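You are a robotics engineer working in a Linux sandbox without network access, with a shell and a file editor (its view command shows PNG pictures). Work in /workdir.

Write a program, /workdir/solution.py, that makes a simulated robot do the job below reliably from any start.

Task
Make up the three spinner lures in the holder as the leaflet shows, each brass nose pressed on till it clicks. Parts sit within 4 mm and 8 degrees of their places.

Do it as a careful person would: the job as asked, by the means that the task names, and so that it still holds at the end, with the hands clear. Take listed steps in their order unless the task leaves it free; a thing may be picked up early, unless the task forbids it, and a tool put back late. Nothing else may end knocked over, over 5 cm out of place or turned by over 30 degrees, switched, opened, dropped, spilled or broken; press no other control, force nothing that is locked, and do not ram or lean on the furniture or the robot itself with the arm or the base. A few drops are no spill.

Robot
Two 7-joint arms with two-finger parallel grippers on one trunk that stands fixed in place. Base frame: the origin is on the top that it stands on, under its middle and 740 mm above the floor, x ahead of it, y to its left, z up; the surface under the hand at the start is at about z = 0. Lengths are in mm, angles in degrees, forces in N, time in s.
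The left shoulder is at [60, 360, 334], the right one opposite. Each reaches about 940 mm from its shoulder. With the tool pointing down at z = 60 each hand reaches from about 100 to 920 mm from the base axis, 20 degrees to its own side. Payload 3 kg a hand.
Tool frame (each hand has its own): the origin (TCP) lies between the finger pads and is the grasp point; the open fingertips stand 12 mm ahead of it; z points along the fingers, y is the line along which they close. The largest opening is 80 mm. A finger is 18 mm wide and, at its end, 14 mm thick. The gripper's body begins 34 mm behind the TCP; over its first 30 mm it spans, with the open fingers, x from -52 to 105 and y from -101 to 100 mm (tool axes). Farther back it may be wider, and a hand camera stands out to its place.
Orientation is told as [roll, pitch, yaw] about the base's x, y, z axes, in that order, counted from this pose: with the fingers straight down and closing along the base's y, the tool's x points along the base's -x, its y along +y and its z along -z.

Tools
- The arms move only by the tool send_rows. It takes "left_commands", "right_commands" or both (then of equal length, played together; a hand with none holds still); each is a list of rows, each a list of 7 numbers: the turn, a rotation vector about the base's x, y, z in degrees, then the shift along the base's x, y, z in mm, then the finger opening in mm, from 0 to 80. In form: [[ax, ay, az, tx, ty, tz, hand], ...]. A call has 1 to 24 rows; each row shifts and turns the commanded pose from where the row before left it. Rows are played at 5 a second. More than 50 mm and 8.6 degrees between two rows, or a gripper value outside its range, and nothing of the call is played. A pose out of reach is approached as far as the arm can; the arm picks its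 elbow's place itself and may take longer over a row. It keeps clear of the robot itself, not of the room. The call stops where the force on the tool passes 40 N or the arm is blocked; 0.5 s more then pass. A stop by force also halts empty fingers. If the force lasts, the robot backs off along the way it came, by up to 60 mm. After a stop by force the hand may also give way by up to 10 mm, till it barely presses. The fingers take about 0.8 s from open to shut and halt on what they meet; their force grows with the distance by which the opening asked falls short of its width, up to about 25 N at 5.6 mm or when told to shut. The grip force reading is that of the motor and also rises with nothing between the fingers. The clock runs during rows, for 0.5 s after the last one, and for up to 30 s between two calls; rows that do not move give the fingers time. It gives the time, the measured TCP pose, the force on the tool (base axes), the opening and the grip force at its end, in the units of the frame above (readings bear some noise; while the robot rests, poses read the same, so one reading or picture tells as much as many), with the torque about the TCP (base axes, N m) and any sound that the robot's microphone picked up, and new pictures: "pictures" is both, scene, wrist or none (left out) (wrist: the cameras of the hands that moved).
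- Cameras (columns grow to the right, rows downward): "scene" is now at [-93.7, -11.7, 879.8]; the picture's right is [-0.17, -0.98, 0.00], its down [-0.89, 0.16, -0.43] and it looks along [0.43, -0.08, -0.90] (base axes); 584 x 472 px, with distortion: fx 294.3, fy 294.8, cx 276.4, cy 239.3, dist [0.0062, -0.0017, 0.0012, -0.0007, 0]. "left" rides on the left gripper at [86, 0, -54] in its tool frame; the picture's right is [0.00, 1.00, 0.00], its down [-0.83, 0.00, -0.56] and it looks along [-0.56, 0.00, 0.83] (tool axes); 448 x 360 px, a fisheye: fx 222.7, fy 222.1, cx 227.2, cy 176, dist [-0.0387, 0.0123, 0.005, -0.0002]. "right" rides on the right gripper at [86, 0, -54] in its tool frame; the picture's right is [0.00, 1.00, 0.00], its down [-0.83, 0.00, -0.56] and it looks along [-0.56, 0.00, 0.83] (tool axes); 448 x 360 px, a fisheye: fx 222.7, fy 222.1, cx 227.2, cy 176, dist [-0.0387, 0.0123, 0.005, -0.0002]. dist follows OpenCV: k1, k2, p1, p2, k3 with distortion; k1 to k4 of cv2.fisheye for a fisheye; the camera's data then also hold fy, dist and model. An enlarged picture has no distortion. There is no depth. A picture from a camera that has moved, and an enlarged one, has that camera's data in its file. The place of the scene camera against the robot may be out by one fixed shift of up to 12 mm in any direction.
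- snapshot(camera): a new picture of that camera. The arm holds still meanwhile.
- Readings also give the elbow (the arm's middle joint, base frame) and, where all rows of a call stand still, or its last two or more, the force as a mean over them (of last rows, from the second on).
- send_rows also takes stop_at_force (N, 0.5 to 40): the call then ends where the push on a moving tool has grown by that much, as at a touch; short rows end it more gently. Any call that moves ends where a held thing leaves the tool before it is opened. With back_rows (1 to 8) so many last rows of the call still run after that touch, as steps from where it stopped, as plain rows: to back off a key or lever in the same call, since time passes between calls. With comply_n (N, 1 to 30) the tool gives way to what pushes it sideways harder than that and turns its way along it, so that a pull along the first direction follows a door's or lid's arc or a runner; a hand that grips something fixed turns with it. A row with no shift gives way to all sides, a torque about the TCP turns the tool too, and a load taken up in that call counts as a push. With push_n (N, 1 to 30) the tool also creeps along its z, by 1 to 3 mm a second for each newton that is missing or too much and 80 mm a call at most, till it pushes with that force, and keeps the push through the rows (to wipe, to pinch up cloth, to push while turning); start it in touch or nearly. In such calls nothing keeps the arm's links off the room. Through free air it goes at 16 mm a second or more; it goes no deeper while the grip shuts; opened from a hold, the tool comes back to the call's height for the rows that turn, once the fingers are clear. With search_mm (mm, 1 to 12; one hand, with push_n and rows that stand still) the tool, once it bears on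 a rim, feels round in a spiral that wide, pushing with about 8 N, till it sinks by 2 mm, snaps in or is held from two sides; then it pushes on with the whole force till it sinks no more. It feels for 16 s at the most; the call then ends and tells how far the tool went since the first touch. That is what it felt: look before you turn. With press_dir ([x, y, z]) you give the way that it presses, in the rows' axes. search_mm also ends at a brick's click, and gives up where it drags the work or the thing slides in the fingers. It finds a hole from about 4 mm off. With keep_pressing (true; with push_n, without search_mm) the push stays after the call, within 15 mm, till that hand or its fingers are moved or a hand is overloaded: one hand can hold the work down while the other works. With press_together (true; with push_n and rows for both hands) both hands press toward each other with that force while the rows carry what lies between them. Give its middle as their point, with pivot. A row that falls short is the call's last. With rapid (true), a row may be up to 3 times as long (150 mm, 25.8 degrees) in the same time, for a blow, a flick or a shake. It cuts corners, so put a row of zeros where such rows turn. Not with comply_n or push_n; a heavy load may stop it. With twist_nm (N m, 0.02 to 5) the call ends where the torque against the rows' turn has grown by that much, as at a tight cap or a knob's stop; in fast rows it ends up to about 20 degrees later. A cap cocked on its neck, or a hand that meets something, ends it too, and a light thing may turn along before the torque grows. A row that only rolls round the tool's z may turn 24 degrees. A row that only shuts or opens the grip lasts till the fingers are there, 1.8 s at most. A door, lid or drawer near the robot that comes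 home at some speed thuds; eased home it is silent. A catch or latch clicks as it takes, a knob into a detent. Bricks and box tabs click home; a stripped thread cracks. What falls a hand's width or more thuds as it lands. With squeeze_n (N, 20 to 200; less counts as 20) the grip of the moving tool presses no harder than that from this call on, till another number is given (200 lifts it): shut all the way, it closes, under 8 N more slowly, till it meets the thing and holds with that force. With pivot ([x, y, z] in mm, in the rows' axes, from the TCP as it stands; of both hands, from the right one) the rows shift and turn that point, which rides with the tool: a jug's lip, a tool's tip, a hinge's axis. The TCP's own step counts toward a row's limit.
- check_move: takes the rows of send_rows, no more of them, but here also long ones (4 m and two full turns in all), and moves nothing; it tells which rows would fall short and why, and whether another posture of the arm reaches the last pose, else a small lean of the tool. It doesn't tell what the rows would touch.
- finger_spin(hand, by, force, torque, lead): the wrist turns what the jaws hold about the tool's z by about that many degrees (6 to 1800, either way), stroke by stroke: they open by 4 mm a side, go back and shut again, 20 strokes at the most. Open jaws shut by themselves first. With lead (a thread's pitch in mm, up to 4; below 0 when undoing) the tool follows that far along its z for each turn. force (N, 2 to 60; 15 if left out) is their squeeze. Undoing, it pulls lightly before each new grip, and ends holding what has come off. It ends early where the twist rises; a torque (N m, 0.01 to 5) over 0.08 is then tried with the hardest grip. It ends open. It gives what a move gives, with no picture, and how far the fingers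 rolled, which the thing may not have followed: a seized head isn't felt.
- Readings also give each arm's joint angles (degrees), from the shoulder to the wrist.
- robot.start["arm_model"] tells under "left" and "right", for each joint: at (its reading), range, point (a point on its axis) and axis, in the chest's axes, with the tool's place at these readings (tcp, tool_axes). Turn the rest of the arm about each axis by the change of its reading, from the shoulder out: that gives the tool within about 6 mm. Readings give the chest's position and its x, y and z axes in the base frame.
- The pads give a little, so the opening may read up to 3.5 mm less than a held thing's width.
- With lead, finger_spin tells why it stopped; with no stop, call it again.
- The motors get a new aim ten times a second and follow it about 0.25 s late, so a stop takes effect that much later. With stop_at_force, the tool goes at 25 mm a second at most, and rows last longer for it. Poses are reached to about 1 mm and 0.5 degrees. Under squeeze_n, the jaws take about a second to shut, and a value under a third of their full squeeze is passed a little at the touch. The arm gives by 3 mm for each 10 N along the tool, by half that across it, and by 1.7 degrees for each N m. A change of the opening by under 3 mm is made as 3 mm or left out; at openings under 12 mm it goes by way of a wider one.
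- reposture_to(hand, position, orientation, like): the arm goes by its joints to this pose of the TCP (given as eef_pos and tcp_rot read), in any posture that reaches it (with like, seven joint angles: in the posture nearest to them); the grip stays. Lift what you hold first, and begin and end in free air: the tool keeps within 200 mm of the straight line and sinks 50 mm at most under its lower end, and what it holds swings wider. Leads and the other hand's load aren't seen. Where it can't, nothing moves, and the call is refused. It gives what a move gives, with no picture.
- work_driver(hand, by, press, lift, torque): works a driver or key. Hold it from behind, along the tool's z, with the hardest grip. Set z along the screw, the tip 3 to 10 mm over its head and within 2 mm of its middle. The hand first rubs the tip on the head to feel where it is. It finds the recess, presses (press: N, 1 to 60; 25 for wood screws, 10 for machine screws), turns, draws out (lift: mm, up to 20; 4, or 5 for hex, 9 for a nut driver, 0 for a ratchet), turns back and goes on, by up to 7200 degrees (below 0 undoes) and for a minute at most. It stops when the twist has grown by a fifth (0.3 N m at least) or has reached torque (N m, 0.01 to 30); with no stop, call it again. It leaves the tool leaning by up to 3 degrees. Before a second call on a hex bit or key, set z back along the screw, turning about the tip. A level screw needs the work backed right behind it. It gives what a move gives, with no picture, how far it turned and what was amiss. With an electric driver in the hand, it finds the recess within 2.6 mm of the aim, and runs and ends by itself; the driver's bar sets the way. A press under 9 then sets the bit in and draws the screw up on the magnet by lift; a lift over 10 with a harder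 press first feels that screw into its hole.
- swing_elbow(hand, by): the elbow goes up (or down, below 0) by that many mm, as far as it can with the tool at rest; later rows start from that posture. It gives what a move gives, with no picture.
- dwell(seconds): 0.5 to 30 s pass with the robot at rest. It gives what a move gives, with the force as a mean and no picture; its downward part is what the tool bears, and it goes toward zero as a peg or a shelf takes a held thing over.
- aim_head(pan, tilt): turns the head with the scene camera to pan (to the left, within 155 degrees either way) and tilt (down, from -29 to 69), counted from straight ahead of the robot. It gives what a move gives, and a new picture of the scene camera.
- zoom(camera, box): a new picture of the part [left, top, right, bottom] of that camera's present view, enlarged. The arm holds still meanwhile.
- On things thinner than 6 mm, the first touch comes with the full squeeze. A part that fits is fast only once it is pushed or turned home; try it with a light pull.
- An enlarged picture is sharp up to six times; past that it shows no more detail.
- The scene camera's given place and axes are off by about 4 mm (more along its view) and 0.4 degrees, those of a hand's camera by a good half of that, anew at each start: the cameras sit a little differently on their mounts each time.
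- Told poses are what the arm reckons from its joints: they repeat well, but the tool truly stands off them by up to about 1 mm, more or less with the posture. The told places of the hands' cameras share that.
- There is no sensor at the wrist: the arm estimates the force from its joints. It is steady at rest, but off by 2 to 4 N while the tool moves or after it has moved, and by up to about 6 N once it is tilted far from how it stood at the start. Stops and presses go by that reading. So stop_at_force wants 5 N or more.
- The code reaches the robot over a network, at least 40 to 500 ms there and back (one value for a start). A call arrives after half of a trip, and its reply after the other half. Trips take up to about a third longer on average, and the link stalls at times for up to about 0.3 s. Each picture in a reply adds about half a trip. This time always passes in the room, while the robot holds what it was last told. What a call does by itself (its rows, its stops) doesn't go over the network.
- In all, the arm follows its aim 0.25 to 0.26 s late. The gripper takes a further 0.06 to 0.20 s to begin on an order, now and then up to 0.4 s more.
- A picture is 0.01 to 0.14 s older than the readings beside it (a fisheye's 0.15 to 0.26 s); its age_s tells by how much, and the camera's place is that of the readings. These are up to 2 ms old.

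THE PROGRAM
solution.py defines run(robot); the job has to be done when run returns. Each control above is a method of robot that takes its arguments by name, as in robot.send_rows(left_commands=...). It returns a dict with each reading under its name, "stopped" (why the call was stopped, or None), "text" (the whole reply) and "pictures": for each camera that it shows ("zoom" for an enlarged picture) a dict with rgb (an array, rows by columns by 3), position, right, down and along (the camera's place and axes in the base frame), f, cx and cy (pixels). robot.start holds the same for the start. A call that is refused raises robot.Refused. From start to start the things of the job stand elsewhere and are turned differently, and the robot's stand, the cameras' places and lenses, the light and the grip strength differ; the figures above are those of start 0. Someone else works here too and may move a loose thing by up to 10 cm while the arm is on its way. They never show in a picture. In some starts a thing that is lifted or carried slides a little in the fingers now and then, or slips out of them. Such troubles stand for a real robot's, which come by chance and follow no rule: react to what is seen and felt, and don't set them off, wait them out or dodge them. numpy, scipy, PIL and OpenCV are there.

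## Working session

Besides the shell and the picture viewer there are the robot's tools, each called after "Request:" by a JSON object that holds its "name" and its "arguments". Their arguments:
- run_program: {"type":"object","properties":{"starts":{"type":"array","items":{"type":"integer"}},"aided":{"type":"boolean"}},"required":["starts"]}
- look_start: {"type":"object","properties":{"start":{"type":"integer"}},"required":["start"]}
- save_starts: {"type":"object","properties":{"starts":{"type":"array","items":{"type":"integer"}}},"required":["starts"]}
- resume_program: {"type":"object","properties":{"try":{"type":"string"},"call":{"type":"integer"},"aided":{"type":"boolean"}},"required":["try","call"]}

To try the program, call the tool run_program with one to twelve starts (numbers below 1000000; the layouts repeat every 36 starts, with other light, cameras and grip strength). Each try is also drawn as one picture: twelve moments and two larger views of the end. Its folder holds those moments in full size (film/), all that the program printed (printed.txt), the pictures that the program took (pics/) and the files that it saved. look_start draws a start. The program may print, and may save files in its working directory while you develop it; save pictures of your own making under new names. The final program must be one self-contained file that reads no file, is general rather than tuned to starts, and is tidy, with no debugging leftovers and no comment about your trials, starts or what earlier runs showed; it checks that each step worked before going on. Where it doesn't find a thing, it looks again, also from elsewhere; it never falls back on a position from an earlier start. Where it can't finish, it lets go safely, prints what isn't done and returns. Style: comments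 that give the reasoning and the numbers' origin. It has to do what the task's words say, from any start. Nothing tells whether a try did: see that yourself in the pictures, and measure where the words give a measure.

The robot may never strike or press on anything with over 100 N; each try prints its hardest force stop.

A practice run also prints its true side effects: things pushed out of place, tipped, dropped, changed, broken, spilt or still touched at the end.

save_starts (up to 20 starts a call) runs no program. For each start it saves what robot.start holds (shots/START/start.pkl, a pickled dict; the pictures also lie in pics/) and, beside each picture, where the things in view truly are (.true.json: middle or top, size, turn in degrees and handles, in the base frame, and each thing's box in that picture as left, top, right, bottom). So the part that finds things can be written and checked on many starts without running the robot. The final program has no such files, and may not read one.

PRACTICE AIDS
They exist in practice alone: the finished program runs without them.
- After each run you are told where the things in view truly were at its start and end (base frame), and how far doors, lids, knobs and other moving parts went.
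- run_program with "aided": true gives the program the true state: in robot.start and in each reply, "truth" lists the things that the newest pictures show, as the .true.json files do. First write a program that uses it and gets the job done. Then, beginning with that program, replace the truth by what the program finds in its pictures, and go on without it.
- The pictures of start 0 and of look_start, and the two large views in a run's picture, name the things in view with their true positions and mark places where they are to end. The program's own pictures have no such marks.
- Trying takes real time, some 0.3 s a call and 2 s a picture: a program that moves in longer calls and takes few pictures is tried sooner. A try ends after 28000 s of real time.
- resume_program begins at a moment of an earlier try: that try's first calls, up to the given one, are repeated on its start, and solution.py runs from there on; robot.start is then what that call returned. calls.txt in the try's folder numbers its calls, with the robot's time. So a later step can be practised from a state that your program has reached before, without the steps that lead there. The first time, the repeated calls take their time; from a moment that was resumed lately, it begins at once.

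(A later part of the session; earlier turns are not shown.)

```bash
cd /workdir; cat src/a_head.py src/b_geom.py src/c_room.py src/d_arm.py
```

```text
"""Make up the three spinner lures in the holder, as the leaflet shows.

The head camera maps the bench. The hand cameras, set right on the holder's holes, then measure
each part by fitting its outline in two views. Every grip is planned against the map, for whichever
arm reaches it better, and every step is checked by feel, sight or sound before the next begins.

Lengths are in mm, angles in degrees, forces in N; places are in the robot's base frame.
"""
import heapq
import itertools
from contextlib import suppress
from dataclasses import dataclass, field, replace
from functools import cached_property
from typing import NamedTuple

import cv2
import numpy as np
from scipy.optimize import least_squares, linear_sum_assignment
from scipy.spatial.transform import Rotation

UP = np.array([0.0, 0.0, 1.0])


class Setback(Exception):
    """A step did not work out. The caller looks again and tries anew."""


class Slipped(Setback):
    """A part has left the fingers."""


class Hopeless(Setback):
    """Trying once more is unlikely to help."""


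# ---------------------------------------------------------------------------------------------
# Geometry and pictures
# ---------------------------------------------------------------------------------------------

FINGERS_DOWN = np.diag([-1.0, 1.0, -1.0])  # the tool's axes at roll = pitch = yaw = 0


def unit(v):
    return v / np.maximum(np.linalg.norm(v, axis=-1, keepdims=True), 1e-9)


def heading(yaw):
    return np.array([np.cos(np.radians(yaw)), np.sin(np.radians(yaw)), 0.0])


def yaw_of(v):
    return np.degrees(np.arctan2(v[1], v[0]))


def level_distance(a, b):
    return np.hypot(a[0] - b[0], a[1] - b[1])


def at_height(place, z):
    return np.array([place[0], place[1], z], float)


def turn(rotation_vector):
    return cv2.Rodrigues(np.radians(np.array(rotation_vector, float)))[0]


def turn_between(old, new):
    """The rotation vector that takes the old axes to the new ones."""
    rotation = new @ np.swapaxes(old, -1, -2)
    skew = (rotation - np.swapaxes(rotation, -1, -2))[..., [2, 0, 1], [1, 2, 0]]
    angle = np.arctan2(np.linalg.norm(skew, axis=-1), np.einsum("...ii", rotation) - 1)
    return unit(skew) * np.degrees(angle)[..., None]


def tool_axes(yaw, tilt=0.0):
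    """Fingers closing level. A tilt above 0 leans the hand toward `yaw` and raises its camera."""
    return turn(yaw * UP) @ turn([0.0, tilt, 0.0]) @ FINGERS_DOWN


class Picture:
    """A picture with its camera's place (`eye`) and axes (columns: right, down, along)."""

    def __init__(self, data):
        self.rgb = np.ascontiguousarray(data["rgb"])
        self.eye = np.array(data["position"], float)
        self.axes = np.array([data["right"], data["down"], data["along"]], float).T
        self.focal = np.array([data["f"], data.get("fy", data["f"])], float)
        self.centre = np.array([data["cx"], data["cy"]], float)
        self.fisheye = data.get("model") == "fisheye"
        self.edge_maps = {}

    def corrected(self, error):
        """The same picture from a camera shifted by error[:3] and turned by error[3:] (own axes)."""
        other = object.__new__(Picture)
        other.__dict__.update(self.__dict__)
        other.eye = self.eye + self.axes @ error[:3]
        other.axes = self.axes @ turn(error[3:])
        return other

    def project(self, points):
        """Pixels of the points. All measuring is done in enlarged pictures, which have no
        distortion; whole ones only serve to aim these, so their few pixels of it are left out."""
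        local = (points - self.eye) @ self.axes
        if self.fisheye:
            off_axis = np.linalg.norm(local[..., :2], axis=-1, keepdims=True)
            return self.centre + self.focal * unit(local[..., :2]) * np.arctan2(off_axis, local[..., 2:])
        return self.centre + self.focal * local[..., :2] / np.maximum(local[..., 2:], 1e-6)

    def pixels_per_mm(self, place):
        return self.focal[0] / ((place - self.eye) @ self.axes[:, 2])

    def sample(self, points):
        """Colours at a 2-D array of points, and which of these lie in the picture."""
        pixels = self.project(points).astype(np.float32)
        size = np.array(self.rgb.shape[1::-1])
        inside = ((pixels >= 1) & (pixels <= size - 2)).all(axis=-1)
        return cv2.remap(self.rgb, pixels[..., 0], pixels[..., 1], cv2.INTER_LINEAR), inside

    def box_round(self, place, reach):
        """The box to enlarge so as to see all that lies within `reach` of the place."""
        corners = self.project(place + reach * np.vstack([self.axes.T[:2], -self.axes.T[:2]]))
        size = np.array(self.rgb.shape[1::-1], float) - 1
        # Past six times an enlargement shows no more detail.
        half = np.clip(np.ptp(corners, axis=0).max() / 2, size.max() / 14, size.min() / 2)
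        middle = np.clip(self.project(place), half, size - half)
        return [float(v) for v in (*(middle - half), *(middle + half))]


# ---------------------------------------------------------------------------------------------
# What the hands must keep clear of
# ---------------------------------------------------------------------------------------------

ROOMY = 15.0  # more clearance than this is no better
TIGHT = 1.5   # less than this counts as a collision


class Obstacle(NamedTuple):
    """An upright prism on a rectangle, grown all round by `rounding`."""
    x: float
    y: float
    cos: float
    sin: float
    half_length: float
    half_width: float
    top: float
    rounding: float
    bottom: float

    def grown(self, wider, taller):
        return self._replace(rounding=self.rounding + wider, top=self.top + taller)

    def holds(self, points, margin=0):
        return (beside(self, points) < margin) & (points[..., 2] > self.bottom) & (points[..., 2] < self.top)


def block(place, yaw, length, width, top, rounding=0, bottom=0):
    return Obstacle(*map(float, (*place[:2], *heading(yaw)[:2], length / 2, width / 2, top, rounding, bottom)))


def post(place, radius, top):
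    return block(place, 0, 0, 0, top, radius)


def beside(obstacle, points):
    """Level distance of the points from an obstacle's outline, below 0 inside it."""
    x, y, cos, sin, half_length, half_width, _, rounding, _ = obstacle
    dx, dy = points[..., 0] - x, points[..., 1] - y
    along, across = np.abs(dx * cos + dy * sin) - half_length, np.abs(dy * cos - dx * sin) - half_width
    outside = np.hypot(np.maximum(along, 0), np.maximum(across, 0))
    return outside + np.minimum(np.maximum(along, across), 0) - rounding


def clearance(obstacles, points, radii):
    """Least level gap between each set of balls (sets, balls, 3) and the obstacles.

    Heights are known far better than outlines, so whatever a ball passes over by more than the
    arm's 1.2 mm of error does not count. What it passes under does, so that a pose that is clear
    can always be reached and left straight up and down.
    """
    if len(points) == 0:
        return np.zeros(0)
    radii = np.broadcast_to(radii, points.shape[1])
    underside = points[..., 2] - radii - 1.2
    lowest = underside.min(axis=1)
    gaps = np.where(lowest < 0, -ROOMY, ROOMY)
    middles = points[:, ::7].mean(axis=1)
    spreads = (level_distance(points.T, middles.T[:, None]).T + radii).max(axis=1)
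    for obstacle in obstacles:
        near = np.flatnonzero((gaps >= 0) & (lowest < obstacle.top) & (beside(obstacle, middles) < spreads + gaps))
        if len(near):
            sets, balls = np.nonzero(underside[near] < obstacle.top)
            found = beside(obstacle, points[near[sets], balls]) - radii[balls]
            gaps[near] = np.minimum(gaps[near], np.minimum.reduceat(found, np.searchsorted(sets, range(len(near)))))
    return gaps


def covered_by(obstacles, place):
    """A test for points near the place that the obstacles hide from a camera."""
    near = [obstacle for obstacle in obstacles if beside(obstacle, place) < 130]

    def hidden(points, eye):
        rays = points[:, None] + np.arange(1.5, 110, 3)[:, None] * unit(eye - points)[:, None]
        blocked = np.zeros(len(points), bool)
        for obstacle in near:
            blocked |= obstacle.holds(rays).any(axis=1)
        return blocked

    return hidden


def box_skin(x, y, z, spacing, radius):
    """Balls (x, y, z, radius) on the faces of a box."""
    ticks = [np.linspace(low, high, int(np.ceil(abs(high - low) / spacing)) + 1) for low, high in (x, y, z)]
    grid = np.stack(np.meshgrid(*ticks), axis=-1).reshape(-1, 3)
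    on_face = ((grid == [x[0], y[0], z[0]]) | (grid == [x[1], y[1], z[1]])).any(axis=1)
    return np.c_[grid[on_face], np.full(on_face.sum(), radius)]


# The hand in the tool frame, from its data sheet and pictures of it. A finger is given from its
# pad's face outward: the tip, and the shank that flares toward the palm.
FINGER = np.vstack([box_skin((-9, 9), (0, 14), (-6, 12), 4.5, 0), box_skin((-10, 10), (4, 20), (-16, -7), 7, 1),
                    box_skin((-10, 10), (6, 27), (-34, -17), 9, 2)])
HAND = np.vstack([box_skin((-32, 32), (-101, 101), (-46, -34), 11, 4),      # palm
                  box_skin((-52, 32), (-101, 101), (-100, -46), 18, 4),     # its back, with the camera's clamp
                  box_skin((32, 96), (-45, 45), (-60, -47), 13, 4),         # camera
                  box_skin((32, 112), (-45, 45), (-100, -64), 18, 4),
                  [(0, 0, -z, 52) for z in range(130, 260, 30)]])           # flange and last joint


def hand_balls(places, axes, openings, load=()):
    """The balls of the hand and its `load` at each of several tool poses, and their radii."""
    balls = np.vstack([FINGER, FINGER * [1, -1, 1, 1], HAND, *load]).astype(np.float32)
    points = np.float32(places)[:, None] + balls[:, :3] @ np.swapaxes(np.float32(axes), 1, 2)
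    outward = (np.reshape(openings, (-1, 1)) / 2 * axes[:, :, 1])[:, None]
    points[:, :len(FINGER)] += outward
    points[:, len(FINGER):2 * len(FINGER)] -= outward
    return points, balls[:, 3]


# ---------------------------------------------------------------------------------------------
# The arms
# ---------------------------------------------------------------------------------------------

# The most that each joint turns in one call. Short stretches pin the robot's own path to the checked one.
STRIDE = np.array([35, 30, 40, 35, 70, 60, 110])


class Kinematics:
    """An arm's joints, from the robot's own model. All methods work on many postures at once."""

    def __init__(self, start, side):
        model = start["arm_model"][side]
        chest, origin = np.array(start["chest axes"]).T, np.array(start["chest position"])
        self.at, self.limits = np.array(model["at"]), np.array(model["range"])
        self.points = np.array(model["point"]) @ chest.T + origin
        self.axes = unit(np.array(model["axis"]) @ chest.T)
        self.tcp = chest @ model["tcp"] + origin
        self.tool = chest @ np.array(model["tool_axes"]).T
        self.crosses = [np.cross(np.eye(3), axis) for axis in self.axes]

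    def forward(self, postures):
        """Tool places and axes, and a point on each joint's axis with that axis."""
        rotation, shift = np.tile(np.eye(3), (len(postures), 1, 1)), np.zeros((len(postures), 3))
        points, axes = [], []
        for point, axis, cross, angle in zip(self.points, self.axes, self.crosses, np.radians(postures - self.at).T):
            points.append(rotation @ point + shift)
            axes.append(rotation @ axis)
            angle = angle[:, None, None]
            rotation = rotation @ (np.eye(3) + np.sin(angle) * cross + (1 - np.cos(angle)) * (cross @ cross))
            shift = points[-1] - rotation @ point
        return rotation @ self.tcp + shift, rotation @ self.tool, np.stack(points, 1), np.stack(axes, 1)

    def margins(self, postures):
        return np.minimum(postures - self.limits[:, 0], self.limits[:, 1] - postures)

    def refine(self, places, axes, postures):
        """Postures for the tool poses, from first guesses, and their strain (inf: out of reach).

        Damped least squares. The spare freedom keeps the joints off their limits and the elbow
        upright, for there the robot's own solver follows straight rows without swinging it.
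        """
        postures, lever, steps = np.array(postures, float), 300.0, 28
        for step in range(steps):
            place, tool, points, joint_axes = self.forward(postures)
            error = np.c_[places - place, lever * np.radians(turn_between(tool, axes))]
            miss = np.linalg.norm(error, axis=1)
            error *= (130 / np.maximum(miss, 130))[:, None]
            jacobian = np.concatenate([np.cross(joint_axes, place[:, None] - points), lever * joint_axes], axis=2)
            inverse = jacobian @ np.linalg.inv(np.swapaxes(jacobian, 1, 2) @ jacobian + 25 * np.eye(6))
            ease = 0.4 * np.sign(self.limits.mean(axis=1) - postures) * np.maximum(20 - self.margins(postures), 0)
            ease[:, 2:4] = postures[:, 2:4] * [-0.2, 0]
            ease *= step < steps - 5
            error -= np.radians(np.einsum("nj,njk->nk", ease, jacobian))
            postures += np.degrees(np.einsum("njk,nk->nj", inverse, error)) + ease
            postures = np.clip(postures, *self.limits.T)
        margins = self.margins(postures)
        strain = np.maximum(20 - margins, 0).sum(axis=1) + np.abs(postures) @ [0, 0, 0.3, 0, 0.04, 0, 0]
        # Straight rows need reach to spare. The elbow is stretched at 27 degrees, and 55 leave 20 mm;
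        # the wrist is stretched at 0.
        strain += np.maximum(75 - postures[:, 3], 0) + np.maximum(20 - postures[:, 5], 0)
        sound = (margins.min(axis=1) > 4) & (np.abs(postures[:, 2]) < 45) & (postures[:, 3] > 55) & (postures[:, 5] > 10)
        return postures, np.where((miss < 0.5) & sound, strain, np.inf)

    def solve(self, places, axes):
        """The least strained posture for each tool pose, and its strain."""
        places, axes, rolls = np.asarray(places), np.asarray(axes), (-160, -45, 70)
        guesses = np.repeat([[[0.0, 15, 0, 120, 0, 45, roll]] for roll in rolls], len(places), axis=1)
        guesses[..., 0] = self.axes[0, 2] * yaw_of((places - self.points[0]).T)
        postures, strain = self.refine(np.vstack([places] * len(rolls)), np.vstack([axes] * len(rolls)),
                                       guesses.reshape(-1, 7))
        best = strain.reshape(len(rolls), -1).argmin(axis=0) * len(places) + np.arange(len(places))
        return postures[best], strain[best]

    def link_balls(self, postures):
        """Balls for the wrist and the outer half of the forearm, and their radii."""
        _, _, points, axes = self.forward(postures)
        elbow, wrist, pitch_axis = points[:, 3], points[:, 5], axes[:, 5]
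        balls = [wrist + 35 * pitch_axis, wrist - 35 * pitch_axis, 0.75 * wrist + 0.25 * elbow, (wrist + elbow) / 2]
        return np.stack(balls, axis=1).astype(np.float32), np.full(len(balls), 70, np.float32)


@dataclass(eq=False)
class Pose:
    """A tool pose for an arm. `posture` holds the tool `rise` above it."""
    arm: "Arm"
    place: np.ndarray
    axes: np.ndarray
    rise: float
    posture: np.ndarray
    room: float  # the hand's clearance
    cost: float

    @property
    def price(self):
        """The cost, and more where a posture much like this one has gone wrong before."""
        return self.cost + sum(80 * np.exp(-np.sum((self.posture - bad) ** 2) / 25 ** 2) for bad in self.arm.shunned)

    def shun(self):
        self.arm.shunned.append(self.posture)


class Arm:
    """One arm with its hand and camera. It follows the commanded pose, as rows are relative to it."""

    def __init__(self, robot, side, home, hub):
        """`home` is the posture it is parked in, `hub` a place where the hand is free to turn."""
        self.robot, self.side, self.home, self.hub = robot, side, np.array(home, float), hub
        self.joints = Kinematics(robot.start, side)
        self.base, self.home_place = self.joints.points[0], self.joints.forward(self.home[None])[0][0]
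        self.heard, self.shunned, self.trail = [], [], []
        self.read(robot.start)
        self.aim, self.aim_axes, self.opening = self.place, self.axes, min(self.gap, 80.0)
        data = robot.start["pictures"].get(side) or robot.snapshot(camera=side)["pictures"][side]
        self.camera = Picture(data)
        self.mount = self.axes.T @ (self.camera.eye - self.place), self.axes.T @ self.camera.axes
        self.camera_error = np.zeros(6)

    def read(self, reply):
        side = self.side
        self.place = np.array(reply[f"{side}_eef_pos"], float)
        self.axes = Rotation.from_euler("xyz", reply[f"{side}_tcp_rot"], degrees=True).as_matrix() @ FINGERS_DOWN
        self.posture = np.array(reply[f"{side}_joint angles"], float)
        self.force = np.array(reply[f"{side}_contact_force"], float)
        self.gap = reply[f"{side}_finger_gap"]
        self.stopped = reply.get("stopped")
        if reply.get("heard"):
            self.heard.append(str(reply["heard"]))

    def halt(self):
        """After a stop the robot takes the measured pose for the commanded one."""
        self.aim, self.aim_axes = self.place, self.axes
        if "left the tool" in (self.stopped or ""):
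            raise Slipped("the part has slipped from the fingers")

    def rows(self, rows, **options):
        self.read(self.robot.send_rows(**{f"{self.side}_commands": np.asarray(rows, float).tolist()}, **options))

    def move(self, place, axes=None, step=30.0, touch=None, loaded=False):
        """Go straight to a pose and let the arm settle. False if a touch of `touch` N came first.

        A `loaded` arm is pressing on something, so it is not expected to arrive.
        """
        place, axes = np.array(place, float), self.aim_axes if axes is None else axes
        shift, rotation = place - self.aim, turn_between(self.aim_axes, axes)
        count = int(max(np.linalg.norm(shift) / step, np.linalg.norm(rotation) / 8)) + 1
        rows = [[*rotation / count, *shift / count, self.opening]] * count + [[0] * 6 + [self.opening]] * 2
        for first in range(0, len(rows), 24):
            self.rows(rows[first:first + 24], **({"stop_at_force": touch} if touch else {}))
            if self.stopped:
                self.halt()
                if touch and "force" in self.stopped:
                    return False
                raise Setback(f"the {self.side} arm {self.stopped}")
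        self.aim, self.aim_axes = place, axes
        astray = np.linalg.norm(self.place - place) > 3 or np.linalg.norm(turn_between(self.axes, axes)) > 2.5
        if astray and not loaded:
            self.halt()
            raise Setback(f"the {self.side} arm fell short")
        return True

    def trim(self, place):
        """Take up the half millimetre by which friction in the joints leaves the tool off its aim."""
        for _ in range(2):
            if level_distance(self.place, place) > 0.25 or abs(self.place[2] - place[2]) > 0.5:
                self.move(self.aim + place - self.place)

    def set_fingers(self, opening):
        self.opening = float(min(opening, 80))
        self.rows([[0] * 6 + [self.opening]] * 3)

    def rate(self, obstacles, places, axes, opening, rise=0.0, shifts=((0, 0, 0),)):
        """A Pose for each of the tool poses, to be come down on from `rise` above it.

        The cost grows with strain and tightness. It is inf where the arm cannot go, or the hand is
        not clear at each of the `shifts`, which are given in its own axes.
        """
        places, axes = np.reshape(places, (-1, 3)), np.reshape(axes, (-1, 3, 3))
        opening, rise = np.broadcast_to(opening, len(places)), np.broadcast_to(rise, len(places))
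        postures, cost = np.zeros((len(places), 7)), np.full(len(places), np.inf)
        room = np.full(len(places), ROOMY)
        for shift in shifts:
            free = room >= TIGHT
            balls = hand_balls((places + axes @ shift)[free], axes[free], opening[free])
            room[free] = np.minimum(room[free], clearance(obstacles, *balls))
        free = room >= TIGHT
        if free.any():
            low, strain = self.joints.solve(places[free], axes[free])
            postures[free], strain_above = self.joints.refine((places + np.outer(rise, UP))[free], axes[free], low)
            links, radii = self.joints.link_balls(low)
            least = np.minimum(room[free], clearance(obstacles, links, radii))
            # The robot may refuse to bring its wrist within some 230 of the other arm's shoulder.
            crowding = np.maximum(235 - level_distance(links.T, self.base * [1, -1, 1]).min(axis=0), 0)
            strain = np.maximum(strain, strain_above) + 1.5 * crowding
            cost[free] = np.where(least >= TIGHT, strain + 100 / np.maximum(least, TIGHT), np.inf)
        return [Pose(self, *values) for values in zip(places, axes, rise, postures, room, cost)]

    def stopovers(self, ends):
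        """Postures to go by between two: above each end, on to the hub, drawn up high, and the way it came."""
        places, axes, _, _ = self.joints.forward(ends)
        raised = [places + lift * UP for lift in (50, 130, 230)]
        targets = raised + [raised[1] + share * (self.hub - raised[1]) for share in (0.2, 0.5, 1)]
        postures, strain = self.joints.refine(np.vstack(targets), *(np.concatenate([v] * len(targets)) for v in (axes, ends)))
        drawn_up = [np.array([end[0], -15, 0, 115, 0, 80, end[6]]) for end in ends]
        return [*postures[np.isfinite(strain)], *drawn_up, *self.trail]

    def route(self, obstacles, goal, load, barred):
        """The shortest clear way to a posture by the stopovers (A*), as a list of postures."""
        def balls(postures):
            hand = hand_balls(*self.joints.forward(postures)[:2], self.gap, load)
            return [np.concatenate(pair, axis=axis) for pair, axis in zip(zip(hand, self.joints.link_balls(postures)), (1, 0))]

        def length(a, b):
            return np.linalg.norm((b - a) / STRIDE)

        # Keep 8 mm over and beside everything, or what the ends of the way leave of that.
        ends, things = np.array([self.posture, goal]), []
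        at_ends = balls(ends)
        for thing in [*obstacles, post(self.base, 2000, 0)]:
            room = clearance([thing.grown(0, 8)], *at_ends).min()
            things.append(thing.grown(7, 8) if room >= 8 else thing.grown(min(clearance([thing], *at_ends).min(), 8) - 1, 0))

        def clear(a, b):
            return (not any(length(a, c) + length(b, d) < 0.3 for c, d in barred)
                    and clearance(things, *balls(np.linspace(a, b, int(np.abs(b - a).max() / 2) + 4))).min() >= 0)

        stops, queue, reached = [*ends, *self.stopovers(ends)], [(0, 0, [0])], set()
        while queue:
            _, gone, path = heapq.heappop(queue)
            if path[-1] in reached or len(path) > 1 and not clear(stops[path[-2]], stops[path[-1]]):
                continue
            if path[-1] == 1:
                return [stops[index] for index in path]
            reached.add(path[-1])
            for index, stop in enumerate(stops):
                further = gone + length(stops[path[-1]], stop) + 0.5
                heapq.heappush(queue, (further + length(stop, goal), further, path + [index]))
        raise Setback(f"no clear way for the {self.side} arm")

    def travel(self, obstacles, goal, load=()):
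        """Go by the joints to the posture `goal`, over or round the obstacles.

        `load` holds balls (x, y, z, radius) in the tool frame that stand for a carried thing.
        """
        barred = []  # stretches that the robot has refused, as it keeps clear of itself
        for _ in range(3):
            route = self.route(obstacles, goal, load, barred)
            try:
                for a, b in zip(route, route[1:]):
                    for posture in np.linspace(a, b, int(np.ceil((np.abs(b - a) / STRIDE).max())) + 1)[1:]:
                        self.reposture(posture)
                return
            except self.robot.Refused:
                barred += [(a, b), (self.posture, b)]
        raise Setback(f"the {self.side} arm refuses the way")

    def reposture(self, posture):
        (place,), (axes,), _, _ = self.joints.forward(posture[None])
        angles = Rotation.from_matrix(axes @ FINGERS_DOWN).as_euler("xyz", degrees=True)
        self.read(self.robot.reposture_to(hand=self.side, position=place.tolist(), orientation=angles.tolist(),
                                          like=posture.tolist()))
        if self.stopped or np.linalg.norm(self.place - place) > 3:
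            self.halt()
            raise Setback(f"the {self.side} arm {self.stopped or 'fell short'}")
        self.aim, self.aim_axes, self.trail = place, axes, [*self.trail[-5:], posture]

    def look(self, place, reach):
        """An enlarged picture of what lies within `reach` of the place.

        The camera's place is reckoned from the tool's, so that eye and hand share their error. The
        place told with a picture wanders against the tool by up to 3 mm from posture to posture.
        """
        self.camera.eye, self.camera.axes = self.place + self.axes @ self.mount[0], self.axes @ self.mount[1]
        reply = self.robot.zoom(camera=self.side, box=self.camera.corrected(self.camera_error).box_round(place, reach))
        picture = Picture(reply["pictures"]["zoom"])
        picture.eye, picture.axes = self.camera.eye, self.camera.axes
        return picture.corrected(self.camera_error)

    def look_twice(self, place, reach, spread, aside=0):
        """Two such pictures, from `spread` to either side of the present pose, or of one `aside` from the camera."""
        middle, pictures = self.aim + aside * np.cross(self.aim_axes[:, 1], UP), []
        for side in (-spread, spread):
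            self.move(middle + side * self.aim_axes[:, 1])
            pictures.append(self.look(place, reach))
        return pictures
```

```bash
cd /workdir; cat src/e_fit.py src/f_things.py src/g_bench.py
```

```text
# ---------------------------------------------------------------------------------------------
# Measuring things by their outlines
# ---------------------------------------------------------------------------------------------

def circle(radius, height, middle=(0, 0), sides=36):
    angles = np.linspace(0, 2 * np.pi, sides + 1)
    return np.c_[middle[0] + radius * np.cos(angles), middle[1] + radius * np.sin(angles), np.full(sides + 1, height)]


def lathed(*profile):
    """Points on a solid of revolution, from pairs of height and radius."""
    return np.vstack([circle(radius, height) for height, radius in profile])


def cuboid(length, width, height):
    return np.array(list(itertools.product((-length / 2, length / 2), (-width / 2, width / 2), (0, height))), float)


@dataclass(eq=False)
class Shape:
    """A thing's form in its own frame: z along its bore, from the middle of its underside."""
    name: str
    solids: list                              # point sets; the outline of each one's hull shows
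    rims: list = field(default_factory=list)  # (closed line, normal of the face it lies on)
    spacing: float = 0.7                      # of the points taken along the outline

    def __post_init__(self):
        self.points = np.vstack(self.solids or [line for line, _ in self.rims])
        core = self.solids[0] if self.solids else self.points
        self.middle = (core.min(axis=0) + core.max(axis=0)) / 2

    def edges(self, place, axes, picture, hidden=None):
        """Points on the edges that the camera sees of the thing, and the edges' directions."""
        lines, hulls = [], []
        for solid in self.solids:
            points = place + solid @ axes.T
            pixels = picture.project(points).astype(np.float32)
            corners = cv2.convexHull(pixels, returnPoints=False)[:, 0]
            lines.append(points[np.r_[corners, corners[0]]])
            hulls.append((pixels[corners], np.linalg.norm(points.mean(axis=0) - picture.eye)))
        for line, normal in self.rims:
            points = place + line @ axes.T
            if (axes @ normal) @ unit(picture.eye - points[0]) > 0.12:
                lines.append(points)
        points, tangents = [], []
        for index, line in enumerate(lines):
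            steps = np.diff(line, axis=0)
            sight = unit(line[0] - picture.eye)
            length = np.r_[0, np.cumsum(np.linalg.norm(np.cross(steps, sight), axis=1) + 1e-9)]
            marks = np.arange(self.spacing / 2, length[-1], self.spacing)
            step = np.searchsorted(length, marks) - 1
            dots = line[step] + steps[step] * ((marks - length[step]) / np.diff(length)[step])[:, None]
            shown = np.ones(len(dots), bool)
            if index < len(hulls):
                pixels = picture.project(dots)
                for hull, distance in hulls:
                    if distance < hulls[index][1]:
                        # A nearer solid covers what falls inside its outline.
                        sides, offsets = np.roll(hull, -1, axis=0) - hull, pixels[:, None] - hull
                        shown &= (sides[:, 0] * offsets[..., 1] - sides[:, 1] * offsets[..., 0] < 0).any(axis=1)
            points.append(dots[shown])
            tangents.append(unit(steps[step[shown]]))
        points, tangents = np.vstack(points), np.vstack(tangents)
        pixels = picture.project(points)
        shown = ((pixels > 0) & (pixels < picture.rgb.shape[1::-1])).all(axis=1)
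        if hidden:
            shown &= ~hidden(points, picture.eye)
        return points[shown], tangents[shown]


@dataclass(eq=False)
class Fit:
    """A shape at a pose, with the share of its edges that the pictures bear out."""
    shape: Shape
    place: np.ndarray
    axes: np.ndarray
    share: float = 0.0
    length: float = 0.0  # of the edges that ought to show
    mismatch: dict = None  # by colour: how far the thing looks from it

    @property
    def colour(self):
        return min(self.mismatch, key=self.mismatch.get)

    @property
    def evidence(self):
        # Clutter alone bears out about a third of any outline.
        return (self.share - 0.35) * self.length

    @property
    def middle(self):
        return self.place + self.axes @ self.shape.middle

    @property
    def points(self):
        return self.place + self.shape.points @ self.axes.T

    @property
    def tilt(self):
        return np.degrees(np.arccos(np.clip(self.axes[2, 2], -1, 1)))

    def turned(self, rotation_vector):
        """The same thing turned about its middle."""
        axes = turn(rotation_vector) @ self.axes
        return replace(self, place=self.middle - axes @ self.shape.middle, axes=axes)

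    def seen_from(self, place, axes):
        """The same thing told in the frame of a tool at that pose."""
        return replace(self, place=(self.place - place) @ axes, axes=axes.T @ self.axes)

    def carried(self, place, axes):
        """The reverse of seen_from."""
        return replace(self, place=place + axes @ self.place, axes=axes @ self.axes)


def edge_map(picture, blur):
    """Thinned edges as (cos, sin) of twice their direction, blurred; 1 on a clear edge."""
    maps = picture.edge_maps
    if "thin" not in maps:
        # On a log scale a black bead stands out as well as a white one.
        smooth = cv2.GaussianBlur(np.log(picture.rgb.astype(np.float32) + 20), (0, 0), 1.3)
        dx, dy = (cv2.Sobel(smooth, cv2.CV_32F, *order, scale=0.45) for order in ((1, 0), (0, 1)))
        doubled = np.dstack([(dx * dx - dy * dy).sum(axis=2), 2 * (dx * dy).sum(axis=2)])
        power = np.linalg.norm(doubled, axis=2)
        angle = np.arctan2(doubled[..., 1], doubled[..., 0]) / 2
        rows, columns = np.indices(power.shape, np.float32)
        crest = np.ones(power.shape, bool)
        for way in (1, -1):
            crest &= power >= cv2.remap(power, columns + way * np.cos(angle), rows + way * np.sin(angle), cv2.INTER_LINEAR)
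        # Steps of more than some 6 % count in full, the grain of the picture hardly at all.
        maps["thin"] = doubled * (crest / (power + 0.06 ** 2))[..., None]
    blur = round(max(blur, 0.8), 1)
    if blur not in maps:
        wide = cv2.GaussianBlur(maps["thin"], (0, 0), blur) * np.float32(blur * np.sqrt(2 * np.pi))
        maps[blur] = wide / np.maximum(np.linalg.norm(wide, axis=2, keepdims=True), 1)
    return maps[blur]


def edge_directions(picture, points, tangents):
    """What edge_map would hold at the points if the edges were there."""
    u, v = unit(picture.project(points + 0.1 * tangents) - picture.project(points)).T
    return np.stack([v * v - u * u, -2 * u * v], axis=-1)


def edges_across(picture, points, tangents, offsets):
    """Directions across the edges, and how well the picture shows each edge at the offsets."""
    across = unit(np.cross(points - picture.eye, tangents))
    pixels = picture.project(points[:, None] + offsets[:, None] * across[:, None]).astype(np.float32)
    found = cv2.remap(edge_map(picture, 1.0), pixels[..., 0], pixels[..., 1], cv2.INTER_LINEAR)
    match = np.einsum("nok,nk->no", found, edge_directions(picture, points, tangents))
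    # Only edges within some 25 degrees of the right direction count.
    return across, np.maximum(3 * match - 2 * np.linalg.norm(found, axis=2), 0)


def refine(start, pictures, shifts, turns, frame=np.eye(3), reach=1.2, hidden=None):
    """Slide a fit onto the edges in the pictures.

    `shifts` and `turns` tell how far it may be expected to lie off `start`, along and about the
    axes of `frame`; `reach` how far off an edge may be. `hidden` picks out points that are covered.
    """
    shape, middle, axes = start.shape, start.middle, start.axes
    # Unknowns: shift, turn, and a shift for each picture, as the arm's poses disagree a little.
    slack = [0.2 if len(pictures) > 1 else 0] * 3 * len(pictures)
    stiffness = 1 / np.maximum(np.r_[shifts, np.radians(turns), slack], 1e-4) ** 2
    change = np.zeros(len(stiffness))
    for scale in np.r_[np.geomspace(reach, 0.15, 11), 0.15, 0.15]:
        normal, pull, shown = np.diag(stiffness), -stiffness * change, []
        for index, picture in enumerate(pictures):
            own = slice(6 + 3 * index, 9 + 3 * index)
            points, tangents = shape.edges(middle + change[own] - axes @ shape.middle, axes, picture, hidden)
            if len(points) == 0:
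                continue
            pixel = 1 / picture.pixels_per_mm(middle)
            width = max(scale, 0.8 * pixel)
            offsets = np.arange(-int(2.5 * width / pixel + 1), int(2.5 * width / pixel + 1) + 1) * pixel
            across, found = edges_across(picture, points, tangents, offsets)
            found = found * np.exp(-0.5 * (offsets / width) ** 2)
            total = found.sum(axis=1)
            # Neighbouring points share their errors, hence the wide 3 * width.
            weight = total / (total + 0.7) / (3 * width) ** 2
            jacobian = np.zeros((len(points), len(change)))
            jacobian[:, :6], jacobian[:, own] = np.c_[across @ frame, np.cross(points - middle, across) @ frame], across
            normal += jacobian.T @ (jacobian * weight[:, None])
            pull += jacobian.T @ (weight * (found @ offsets) / (total + 1e-6))
            shown.append(found.max(axis=1))
        step = np.linalg.solve(normal, pull) * (1.5 if scale > 0.16 else 1)
        change += step
        middle, axes = middle + frame @ step[:3], turn(np.degrees(frame @ step[3:6])) @ axes
    shown = np.concatenate(shown or [[0.0]])
    return replace(start, place=middle - axes @ shape.middle, axes=axes,
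                   share=float(np.minimum(shown / 0.6, 1).mean()), length=len(shown) * shape.spacing)


def scan(guesses, pictures, shifts, blur=0.8, hidden=None):
    """Each guess moved by that one of the shifts at which its edges match best, best first."""
    results, views = [], []
    centre = guesses[0].middle
    for picture in pictures:
        per_mm = picture.pixels_per_mm(centre)
        shrink = min(1.0, 1.6 / (blur * per_mm))
        small = cv2.resize(edge_map(picture, blur * per_mm), None, fx=shrink, fy=shrink, interpolation=cv2.INTER_AREA)
        moves = np.round((picture.project(centre + shifts) - picture.project(centre)) * shrink).astype(int)
        views.append((picture, shrink, small, moves))
    for guess in guesses:
        scores, count = np.zeros(len(shifts)), 0
        for picture, shrink, small, moves in views:
            points, tangents = guess.shape.edges(guess.place, guess.axes, picture, hidden)
            if len(points) == 0:
                continue
            pixels = np.round((picture.project(points) + 0.5) * shrink - 0.5).astype(int)
            corner = pixels.min(axis=0)
            template = np.zeros((*(np.ptp(pixels, axis=0) + 1)[::-1], 2), np.float32)
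            np.add.at(template, tuple((pixels - corner).T[::-1]), edge_directions(picture, points, tangents))
            left, top = corner + moves.min(axis=0)
            size = np.ptp(moves, axis=0) + template.shape[1::-1]
            window = cv2.warpAffine(small, np.float32([[1, 0, -left], [0, 1, -top]]), tuple(map(int, size)), flags=cv2.INTER_NEAREST)
            scores += cv2.matchTemplate(window, template, cv2.TM_CCORR)[tuple((moves - moves.min(axis=0)).T[::-1])]
            count += len(points)
        best = scores.argmax()
        results.append(replace(guess, place=guess.place + shifts[best],
                               share=scores[best] / max(count, 1), length=count * guess.shape.spacing))
    return sorted(results, key=lambda fit: -fit.evidence)


def lattice(reach, step, heights=(0,)):
    """Shifts that cover a disc at each of the heights."""
    ticks = np.arange(-int(reach / step), int(reach / step) + 1) * step
    grid = np.stack(np.meshgrid(ticks, ticks, heights), axis=-1).reshape(-1, 3).astype(float)
    return grid[np.hypot(grid[:, 0], grid[:, 1]) <= reach]


# ---------------------------------------------------------------------------------------------
# The things of the job. Their sizes were measured in close-up pictures of the hand cameras.
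# ---------------------------------------------------------------------------------------------

def bore_rims(height):
    return [(circle(1.8, 0), -UP), (circle(1.8, height), UP)]


def bead(name, height, radii):
    half = list(zip(np.multiply([0, 0.07, 0.2, 0.5], height), radii))
    return Shape(name, [lathed(*half, *[(height - h, r) for h, r in half])], bore_rims(height))


def blade(way):
    outline, pitch = [(5, 2.6), (14, 4.8), (19.4, 4.0), (21.3, 1.9)], np.radians(36)
    return np.array([(way * along, way * side * half * np.cos(pitch) - way * skin * np.sin(pitch),
                      5 + side * half * np.sin(pitch) + skin * np.cos(pitch))
                     for along, half in outline for side in (-1, 1) for skin in (-0.4, 0.4)])


# A propeller's blades and a nose's eye lie along the x axis.
EYE = lathed((-0.4, 3.15), (0.4, 3.15))[:, [0, 2, 1]] + 23.7 * UP
BIG_BEAD = bead("big bead", 14, [5.45, 6.85, 7.5, 7.8])
SMALL_BEAD = bead("small bead", 11, [4.8, 5.5, 6.05, 6.4])
PROPELLER = Shape("propeller", [lathed((0, 5), (0.4, 5.4), (9.6, 5.4), (10, 5)), blade(1), blade(-1)], bore_rims(10))
NOSE = Shape("nose", [lathed((0, 6.35), (14.1, 6.35), (18.1, 5.2), (20.8, 2.1)), EYE], [(circle(2.35, 0), -UP)])
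BODY = Shape("body", [lathed((0, 4), (3.5, 6.9), (32, 6.9), (40, 5.2)), lathed((40, 1.05), (87.3, 1.05), (90, 0))])


def slab(name, length, width, height, rims=()):
    top = cuboid(length, width, height)[[1, 3, 7, 5, 1]]
    return Shape(name, [cuboid(length, width, height)], [(top, UP), *rims], spacing=2.0)


HOLDER_TOP, HOLE_PITCH, HOLE_RADIUS = 24.0, 60.0, 7.4
HOLE = Shape("hole", [], [(circle(HOLE_RADIUS, 0), UP)], spacing=1.0)
HOLES = Shape("holes", [], [(circle(HOLE_RADIUS, HOLDER_TOP, (k * HOLE_PITCH, 0)), UP) for k in (-1, 0, 1)], spacing=1.0)
HOLDER = slab("holder", 156, 48, HOLDER_TOP, HOLES.rims)
BOARD_TOP = 12.0
BOARD = slab("board", 184, 124, BOARD_TOP)
RACK = slab("rack", 160, 44, 18)
RACK_PITCH, RACK_FLOOR = 52.0, 4.0
LEVELS = np.array([0, RACK_FLOOR, BOARD_TOP, 18, HOLDER_TOP])  # of the tops that a part may rest on

# The leaflet, step by step: the part, the height at which its underside comes to sit, and its
# colour for the holes with the yellow, the green and the blue mark.
MARKS = ("yellow", "green", "blue")
LEAFLET = [(BODY, 6.0, MARKS),
           (BIG_BEAD, 46.0, ("red", "orange", "pink")),
           (PROPELLER, 60.0, ("gold", "silver", "gold")),
           (SMALL_BEAD, 70.0, ("black", "white", "yellow")),
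           (NOSE, 82.0, ("brass", "brass", "brass"))]
SEAT = {shape: seat for shape, seat, _ in LEAFLET}
PALETTE = {shape: colours for shape, _, colours in LEAFLET}
WIRE_TIP = SEAT[BODY] + 90

# Hue, saturation, and brightness over the surroundings', as the hand cameras see them.
TINTS = {"red": (1, 0.64, 1.2), "orange": (21, 0.64, 1.5), "pink": (-12, 0.35, 1.4),
         "gold": (39, 0.6, 1.15), "brass": (39, 0.6, 1.15), "silver": (30, 0.08, 1.3),
         "black": (30, 0.06, 0.45), "white": (30, 0.07, 1.5), "yellow": (46, 0.7, 1.5),
         "green": (115, 0.45, 0.6), "blue": (223, 0.54, 1.05)}
# A body's foot is sunk in its hole and its waist has black bands, so its colour is read above these.
PAINTED = {BODY: [lathed((27, 6.9), (40, 5.2))]}


# ---------------------------------------------------------------------------------------------
# The bench
# ---------------------------------------------------------------------------------------------

def best_rectangle(image, length, width, yaws):
    """Column, row and turn of the rectangle (in pixels) that stands out most from its border."""
    reach = int(np.hypot(length, width) / 2) + 8
    x, y = np.meshgrid(*[np.arange(-reach, reach + 1.0)] * 2)
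    best = []
    for yaw in yaws:
        edge = beside(block((0, 0), yaw, length, width, 0), np.dstack([x, y]))
        inner, border = edge < 0, (edge > 0) & (edge < 6)
        scores = cv2.filter2D(image, -1, (inner / inner.sum() - border / border.sum()).astype(np.float32))
        _, score, _, (column, row) = cv2.minMaxLoc(scores)
        best.append((score, column, row, yaw))
    return max(best)


def shadow(obstacle, eye, z):
    """Points that span what an obstacle hides from a camera, on the level z."""
    x, y, cos, sin, half_length, half_width, top, rounding, bottom = obstacle
    corners = cuboid(2 * half_length, 2 * half_width, top - bottom) @ [[cos, sin, 0], [-sin, cos, 0], [0, 0, 1]]
    corners = (corners[:, None] + circle(rounding + 2, bottom, (x, y), sides=12)).reshape(-1, 3)
    corners[:, 2] = np.minimum(corners[:, 2], 0.7 * eye[2])
    return eye + (corners - eye) * (eye[2] - z) / (eye[2] - corners[:, 2:])


class Bench:
    """Where the large things stand. `inward` points at the wall, `along` runs beside it."""

    def __init__(self, robot):
        self.robot = robot
        # The robot stands on the bench at 45 degrees to the wall, its head turned to the work.
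        self.side = 1 if robot.start["head pan, tilt"][0] < 0 else -1
        self.inward, self.along = heading(45 * self.side), heading(-45 * self.side)
        self.camera_error = np.zeros(6)
        self.tiles, self.boards, self.holder, self.rack, self.leaflet = [], [], None, None, None

    def spot(self, inward, along, z=0.0):
        return np.multiply.outer(inward, self.inward) + np.multiply.outer(along, self.along) + z * UP

    def photograph(self):
        """Cover the reach of both arms with enlarged pictures of the head camera."""
        whole = Picture(self.robot.aim_head(pan=-30 * self.side, tilt=62)["pictures"]["scene"])
        boxes = [whole.box_round(self.spot(inward, along), 175) for inward in (-20, 260) for along in (20, 280, 540, 800)]
        self.tiles = [Picture(self.robot.zoom(camera="scene", box=box)["pictures"]["zoom"]) for box in boxes]

    @property
    def pictures(self):
        return [tile.corrected(self.camera_error) for tile in self.tiles]

    def uncorrected(self, place):
        """Where something that is seen at the place would be seen without the camera's correction."""
        raw, picture = self.tiles[0], self.pictures[0]
        return raw.eye + raw.axes @ picture.axes.T @ (place - picture.eye)

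    def top_view(self, pictures, pitch, z, obstacles=()):
        """The pictures joined into a view from above, with the grey of the bench as 1 in each colour.

        Returns the view, where it is known, and the places of its pixels. What the obstacles hide
        is left out.
        """
        points = self.spot(*np.meshgrid(np.arange(-240, 500, pitch), np.arange(-130, 980, pitch), indexing="ij"), z)
        view, known = np.ones(points.shape, np.float32), np.zeros(points.shape[:2], bool)
        for picture in pictures:
            colours, inside = picture.sample(points)
            colours, inside = colours + np.float32(8), inside.astype(np.uint8)
            for obstacle in obstacles:
                hidden = (shadow(obstacle, picture.eye, z) - points[0, 0]) @ np.c_[self.along, self.inward] / pitch
                cv2.fillConvexPoly(inside, cv2.convexHull(np.round(hidden).astype(np.int32)), 0)
            shared, new = (inside > 0) & known, (inside > 0) & ~known
            if new.any():
                # Each picture has an exposure of its own.
                ratios = view[shared] / colours[shared] if shared.sum() > 100 else 1 / colours[new]
                view[new] = colours[new] * np.median(ratios, axis=0)
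                known |= new
        if known.any():
            view[known] /= np.median(view[known], axis=0)
        return view, known, points

    def map(self):
        """Find the leaflet, the holder, the two boards and the rack."""
        pitch = 2.0
        view, _, points = self.top_view(self.pictures, pitch, 6)
        inward = points @ self.inward
        light = cv2.blur(view.min(axis=2), (3, 3))
        wood = (view[..., 0] > 1.5 * view[..., 2]).astype(np.float32)

        count, labels, stats, _ = cv2.connectedComponentsWithStats(((light > 1.3) & (inward > 200)).astype(np.uint8))
        paper = labels == 1 + np.argmax(stats[1:, cv2.CC_STAT_AREA]) if count > 1 else labels < 0
        if paper.sum() * pitch ** 2 < 8000:
            raise Setback("the leaflet is not to be seen")
        # Its foot is the longest side of its outline that faces the robot.
        hull = cv2.approxPolyDP(cv2.convexHull(cv2.findNonZero(paper.astype(np.uint8))), 2, True)[:, 0]
        sides = [(a, b) for a, b in zip(hull, np.roll(hull, -1, axis=0)) if b[0] > a[0]]
        a, b = (points[row, column] for column, row in max(sides, key=lambda ends: ends[1][0] - ends[0][0]))
        self.leaflet = at_height((a + b) / 2, 0), unit(b - a)
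        behind = (points - self.leaflet[0]) @ self.behind_leaflet > -6

        def find(shape, image, yaws):
            length, width, _ = np.ptp(shape.points, axis=0)
            score, column, row, yaw = best_rectangle(image, length / pitch, width / pitch, yaws)
            if score < 0.15:
                raise Setback(f"the {shape.name} is not to be seen")
            direction = np.cos(np.radians(yaw)) * self.along + np.sin(np.radians(yaw)) * self.inward
            fit = self.measure(Fit(shape, at_height(points[row, column], 0), turn(yaw_of(direction) * UP)))
            image[beside(self.outline(fit), points) < 4] = image.min()
            return fit

        if self.holder is None:
            self.holder = find(HOLDER, np.where(behind | (inward < -40), 1, np.clip(light, 1, 1.6)), range(-6, 7, 3))
        wood[behind] = 0
        self.boards = [find(BOARD, wood, range(-90, 90, 3)) for _ in range(2)]
        self.rack = find(RACK, wood, range(-90, 90, 3))

    def measure(self, guess):
        """Fit a thing that stands flat on the bench in the head camera's pictures."""
        pictures = sorted(self.pictures, key=lambda p: np.abs(p.project(guess.middle) - np.array(p.rgb.shape[1::-1]) / 2).max())[:2]
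        guesses = [replace(guess, axes=turn(yaw * UP) @ guess.axes) for yaw in (-3, -1.5, 0, 1.5, 3)]
        return refine(scan(guesses, pictures, lattice(18, 1), blur=1.5)[0], pictures, (3, 3, 0), (0, 0, 2))

    @property
    def behind_leaflet(self):
        return self.side * np.cross(UP, self.leaflet[1])

    @staticmethod
    def outline(fit):
        return block(fit.place, yaw_of(fit.axes[:, 0]), *np.ptp(fit.shape.points, axis=0))

    def ground(self, place):
        return BOARD_TOP * any(beside(self.outline(board), place) < 0 for board in self.boards)

    def robot_parts(self):
        """The wall, the foot of the head's mast with the bar that overhangs it, and the arms' bases."""
        return [block(self.spot(1050, 0), yaw_of(self.inward), 1000, 4000, 2000),
                post((0, 0), 49.5, 80), block((-15, 0), 0, 160, 42, 105, 6, bottom=76), block((-160, 0), 0, 240, 140, 130),
                post((60, 360), 95, 420), post((60, -360), 95, 420)]

    def tall_things(self):
        """All that stands up from the bench, but for the boards."""
        if self.leaflet is None:
            # Not mapped yet: keep above the leaflet's height everywhere.
            return self.robot_parts() + [block(self.spot(250, 450), yaw_of(self.along), 1000, 700, 270)]
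        things = self.robot_parts() + [self.outline(self.holder), self.outline(self.rack)]
        yaw = yaw_of(self.holder.axes[:, 0])
        for x in (-30, 30):
            # The holder's four lugs, with their bolts.
            things.append(block(self.holder.place + x * self.holder.axes[:, 0], yaw, 24, 92, 4))
            things += [post(self.holder.place + self.holder.axes @ [x, y, 0], 5, 6.5) for y in (-35, 35)]
        return things + self.tent()

    def tent(self):
        """The leaflet is a tent 420 wide, 193 deep and 265 high."""
        foot, direction = self.leaflet
        return [block(foot + 96 * self.behind_leaflet, yaw_of(direction), 430, 197 - z * 193 / 265, z + 26.5)
                for z in np.arange(0, 265, 26.5)]

    def obstacles(self):
        # The mast itself hides none of the bench from the head, which sits behind it.
        things = self.tall_things() + [post((0, 0), 22, 1200)]
        for board in self.boards:
            things.append(self.outline(board))
            things += [post(board.place + board.axes @ [x, y, 0], 2, 18) for x in (-62, 0, 62) for y in (-36, 36)]
        return things

    def patches(self, pictures, colours):
        """Places where any of the colours covers as much as half a body does, the largest first."""
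        pitch = 2.0
        view, known, points = self.top_view(pictures, pitch, 20, self.robot_parts() + self.tent())
        hue, saturation, _ = cv2.split(cv2.cvtColor(view, cv2.COLOR_RGB2HSV))
        # Yellow lies 18 degrees of hue from the wood; nothing comes near green or blue.
        like = np.any([(np.abs(hue - TINTS[colour][0]) < (9 if colour == "yellow" else 30))
                       & (saturation > TINTS[colour][1] / 2) for colour in colours], axis=0)
        strength = cv2.GaussianBlur(np.float32(like & known), (0, 0), 8 / pitch)
        peaks = (strength == cv2.dilate(strength, np.ones((21, 21)))) & (strength > 0.25)
        return points[peaks][np.argsort(-strength[peaks])]

    def blobs(self, pictures, standing):
        """Places where something the size of a part stands out, with its strength, the plainest first.

        `standing` holds further obstacles that are to be left out of the pictures.
        """
        pitch = 1.5
        view, known, points = self.top_view(pictures, pitch, 8, self.tall_things() + standing)
        tone = np.log(cv2.GaussianBlur(view, (0, 0), 0.5))
        # What is hidden is taken for bare bench, as bright as the bench near by.
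        bare = (known & (np.abs(tone[..., 0] - tone[..., 2]) < 0.15)).astype(np.float32)
        near = cv2.blur(tone * bare[..., None], (61, 61)) / (cv2.blur(bare, (61, 61))[..., None] + 1e-3)
        tone = np.where(known[..., None], tone, near)
        # Channels: brightness, and two of hue, which no shadow changes.
        tone = cv2.transform(tone, np.array([[0.6, 0.6, 0.6], [1.4, 0, -1.4], [0.8, -1.6, 0.8]]))
        # A part differs from what lies round it in every direction; the edge of a board does not.
        yaws = [*range(0, 360, 20), *(yaw_of(board.axes[:, 0]) + k for board in self.boards for k in (0, 90, 180, 270))]
        contrast = np.full(known.shape, 0.6, np.float32)
        for yaw in yaws:
            differences = []
            for distance in (17, 30):
                column, row = distance / pitch * heading(yaw) @ np.c_[self.along, self.inward]
                step = tone - cv2.warpAffine(tone, np.float32([[1, 0, -column], [0, 1, -row]]), known.shape[::-1],
                                             borderMode=cv2.BORDER_REPLICATE)
                # Shadows take away up to about a quarter of the light.
                step[..., 0] = np.maximum(np.maximum(step[..., 0], 0), -0.7 * step[..., 0] - 0.25)
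                differences.append(np.sqrt(cv2.transform(step ** 2, np.ones((1, 3)))))
            contrast = np.minimum(contrast, np.maximum(*differences))
        strength = cv2.GaussianBlur(np.maximum(contrast - 0.07, 0) * known, (0, 0), 4.5 / pitch)
        peaks = (strength == cv2.dilate(strength, np.ones((11, 11)))) & (strength > 0.05)
        return sorted(zip(strength[peaks], points[peaks]), key=lambda peak: -peak[0])
```

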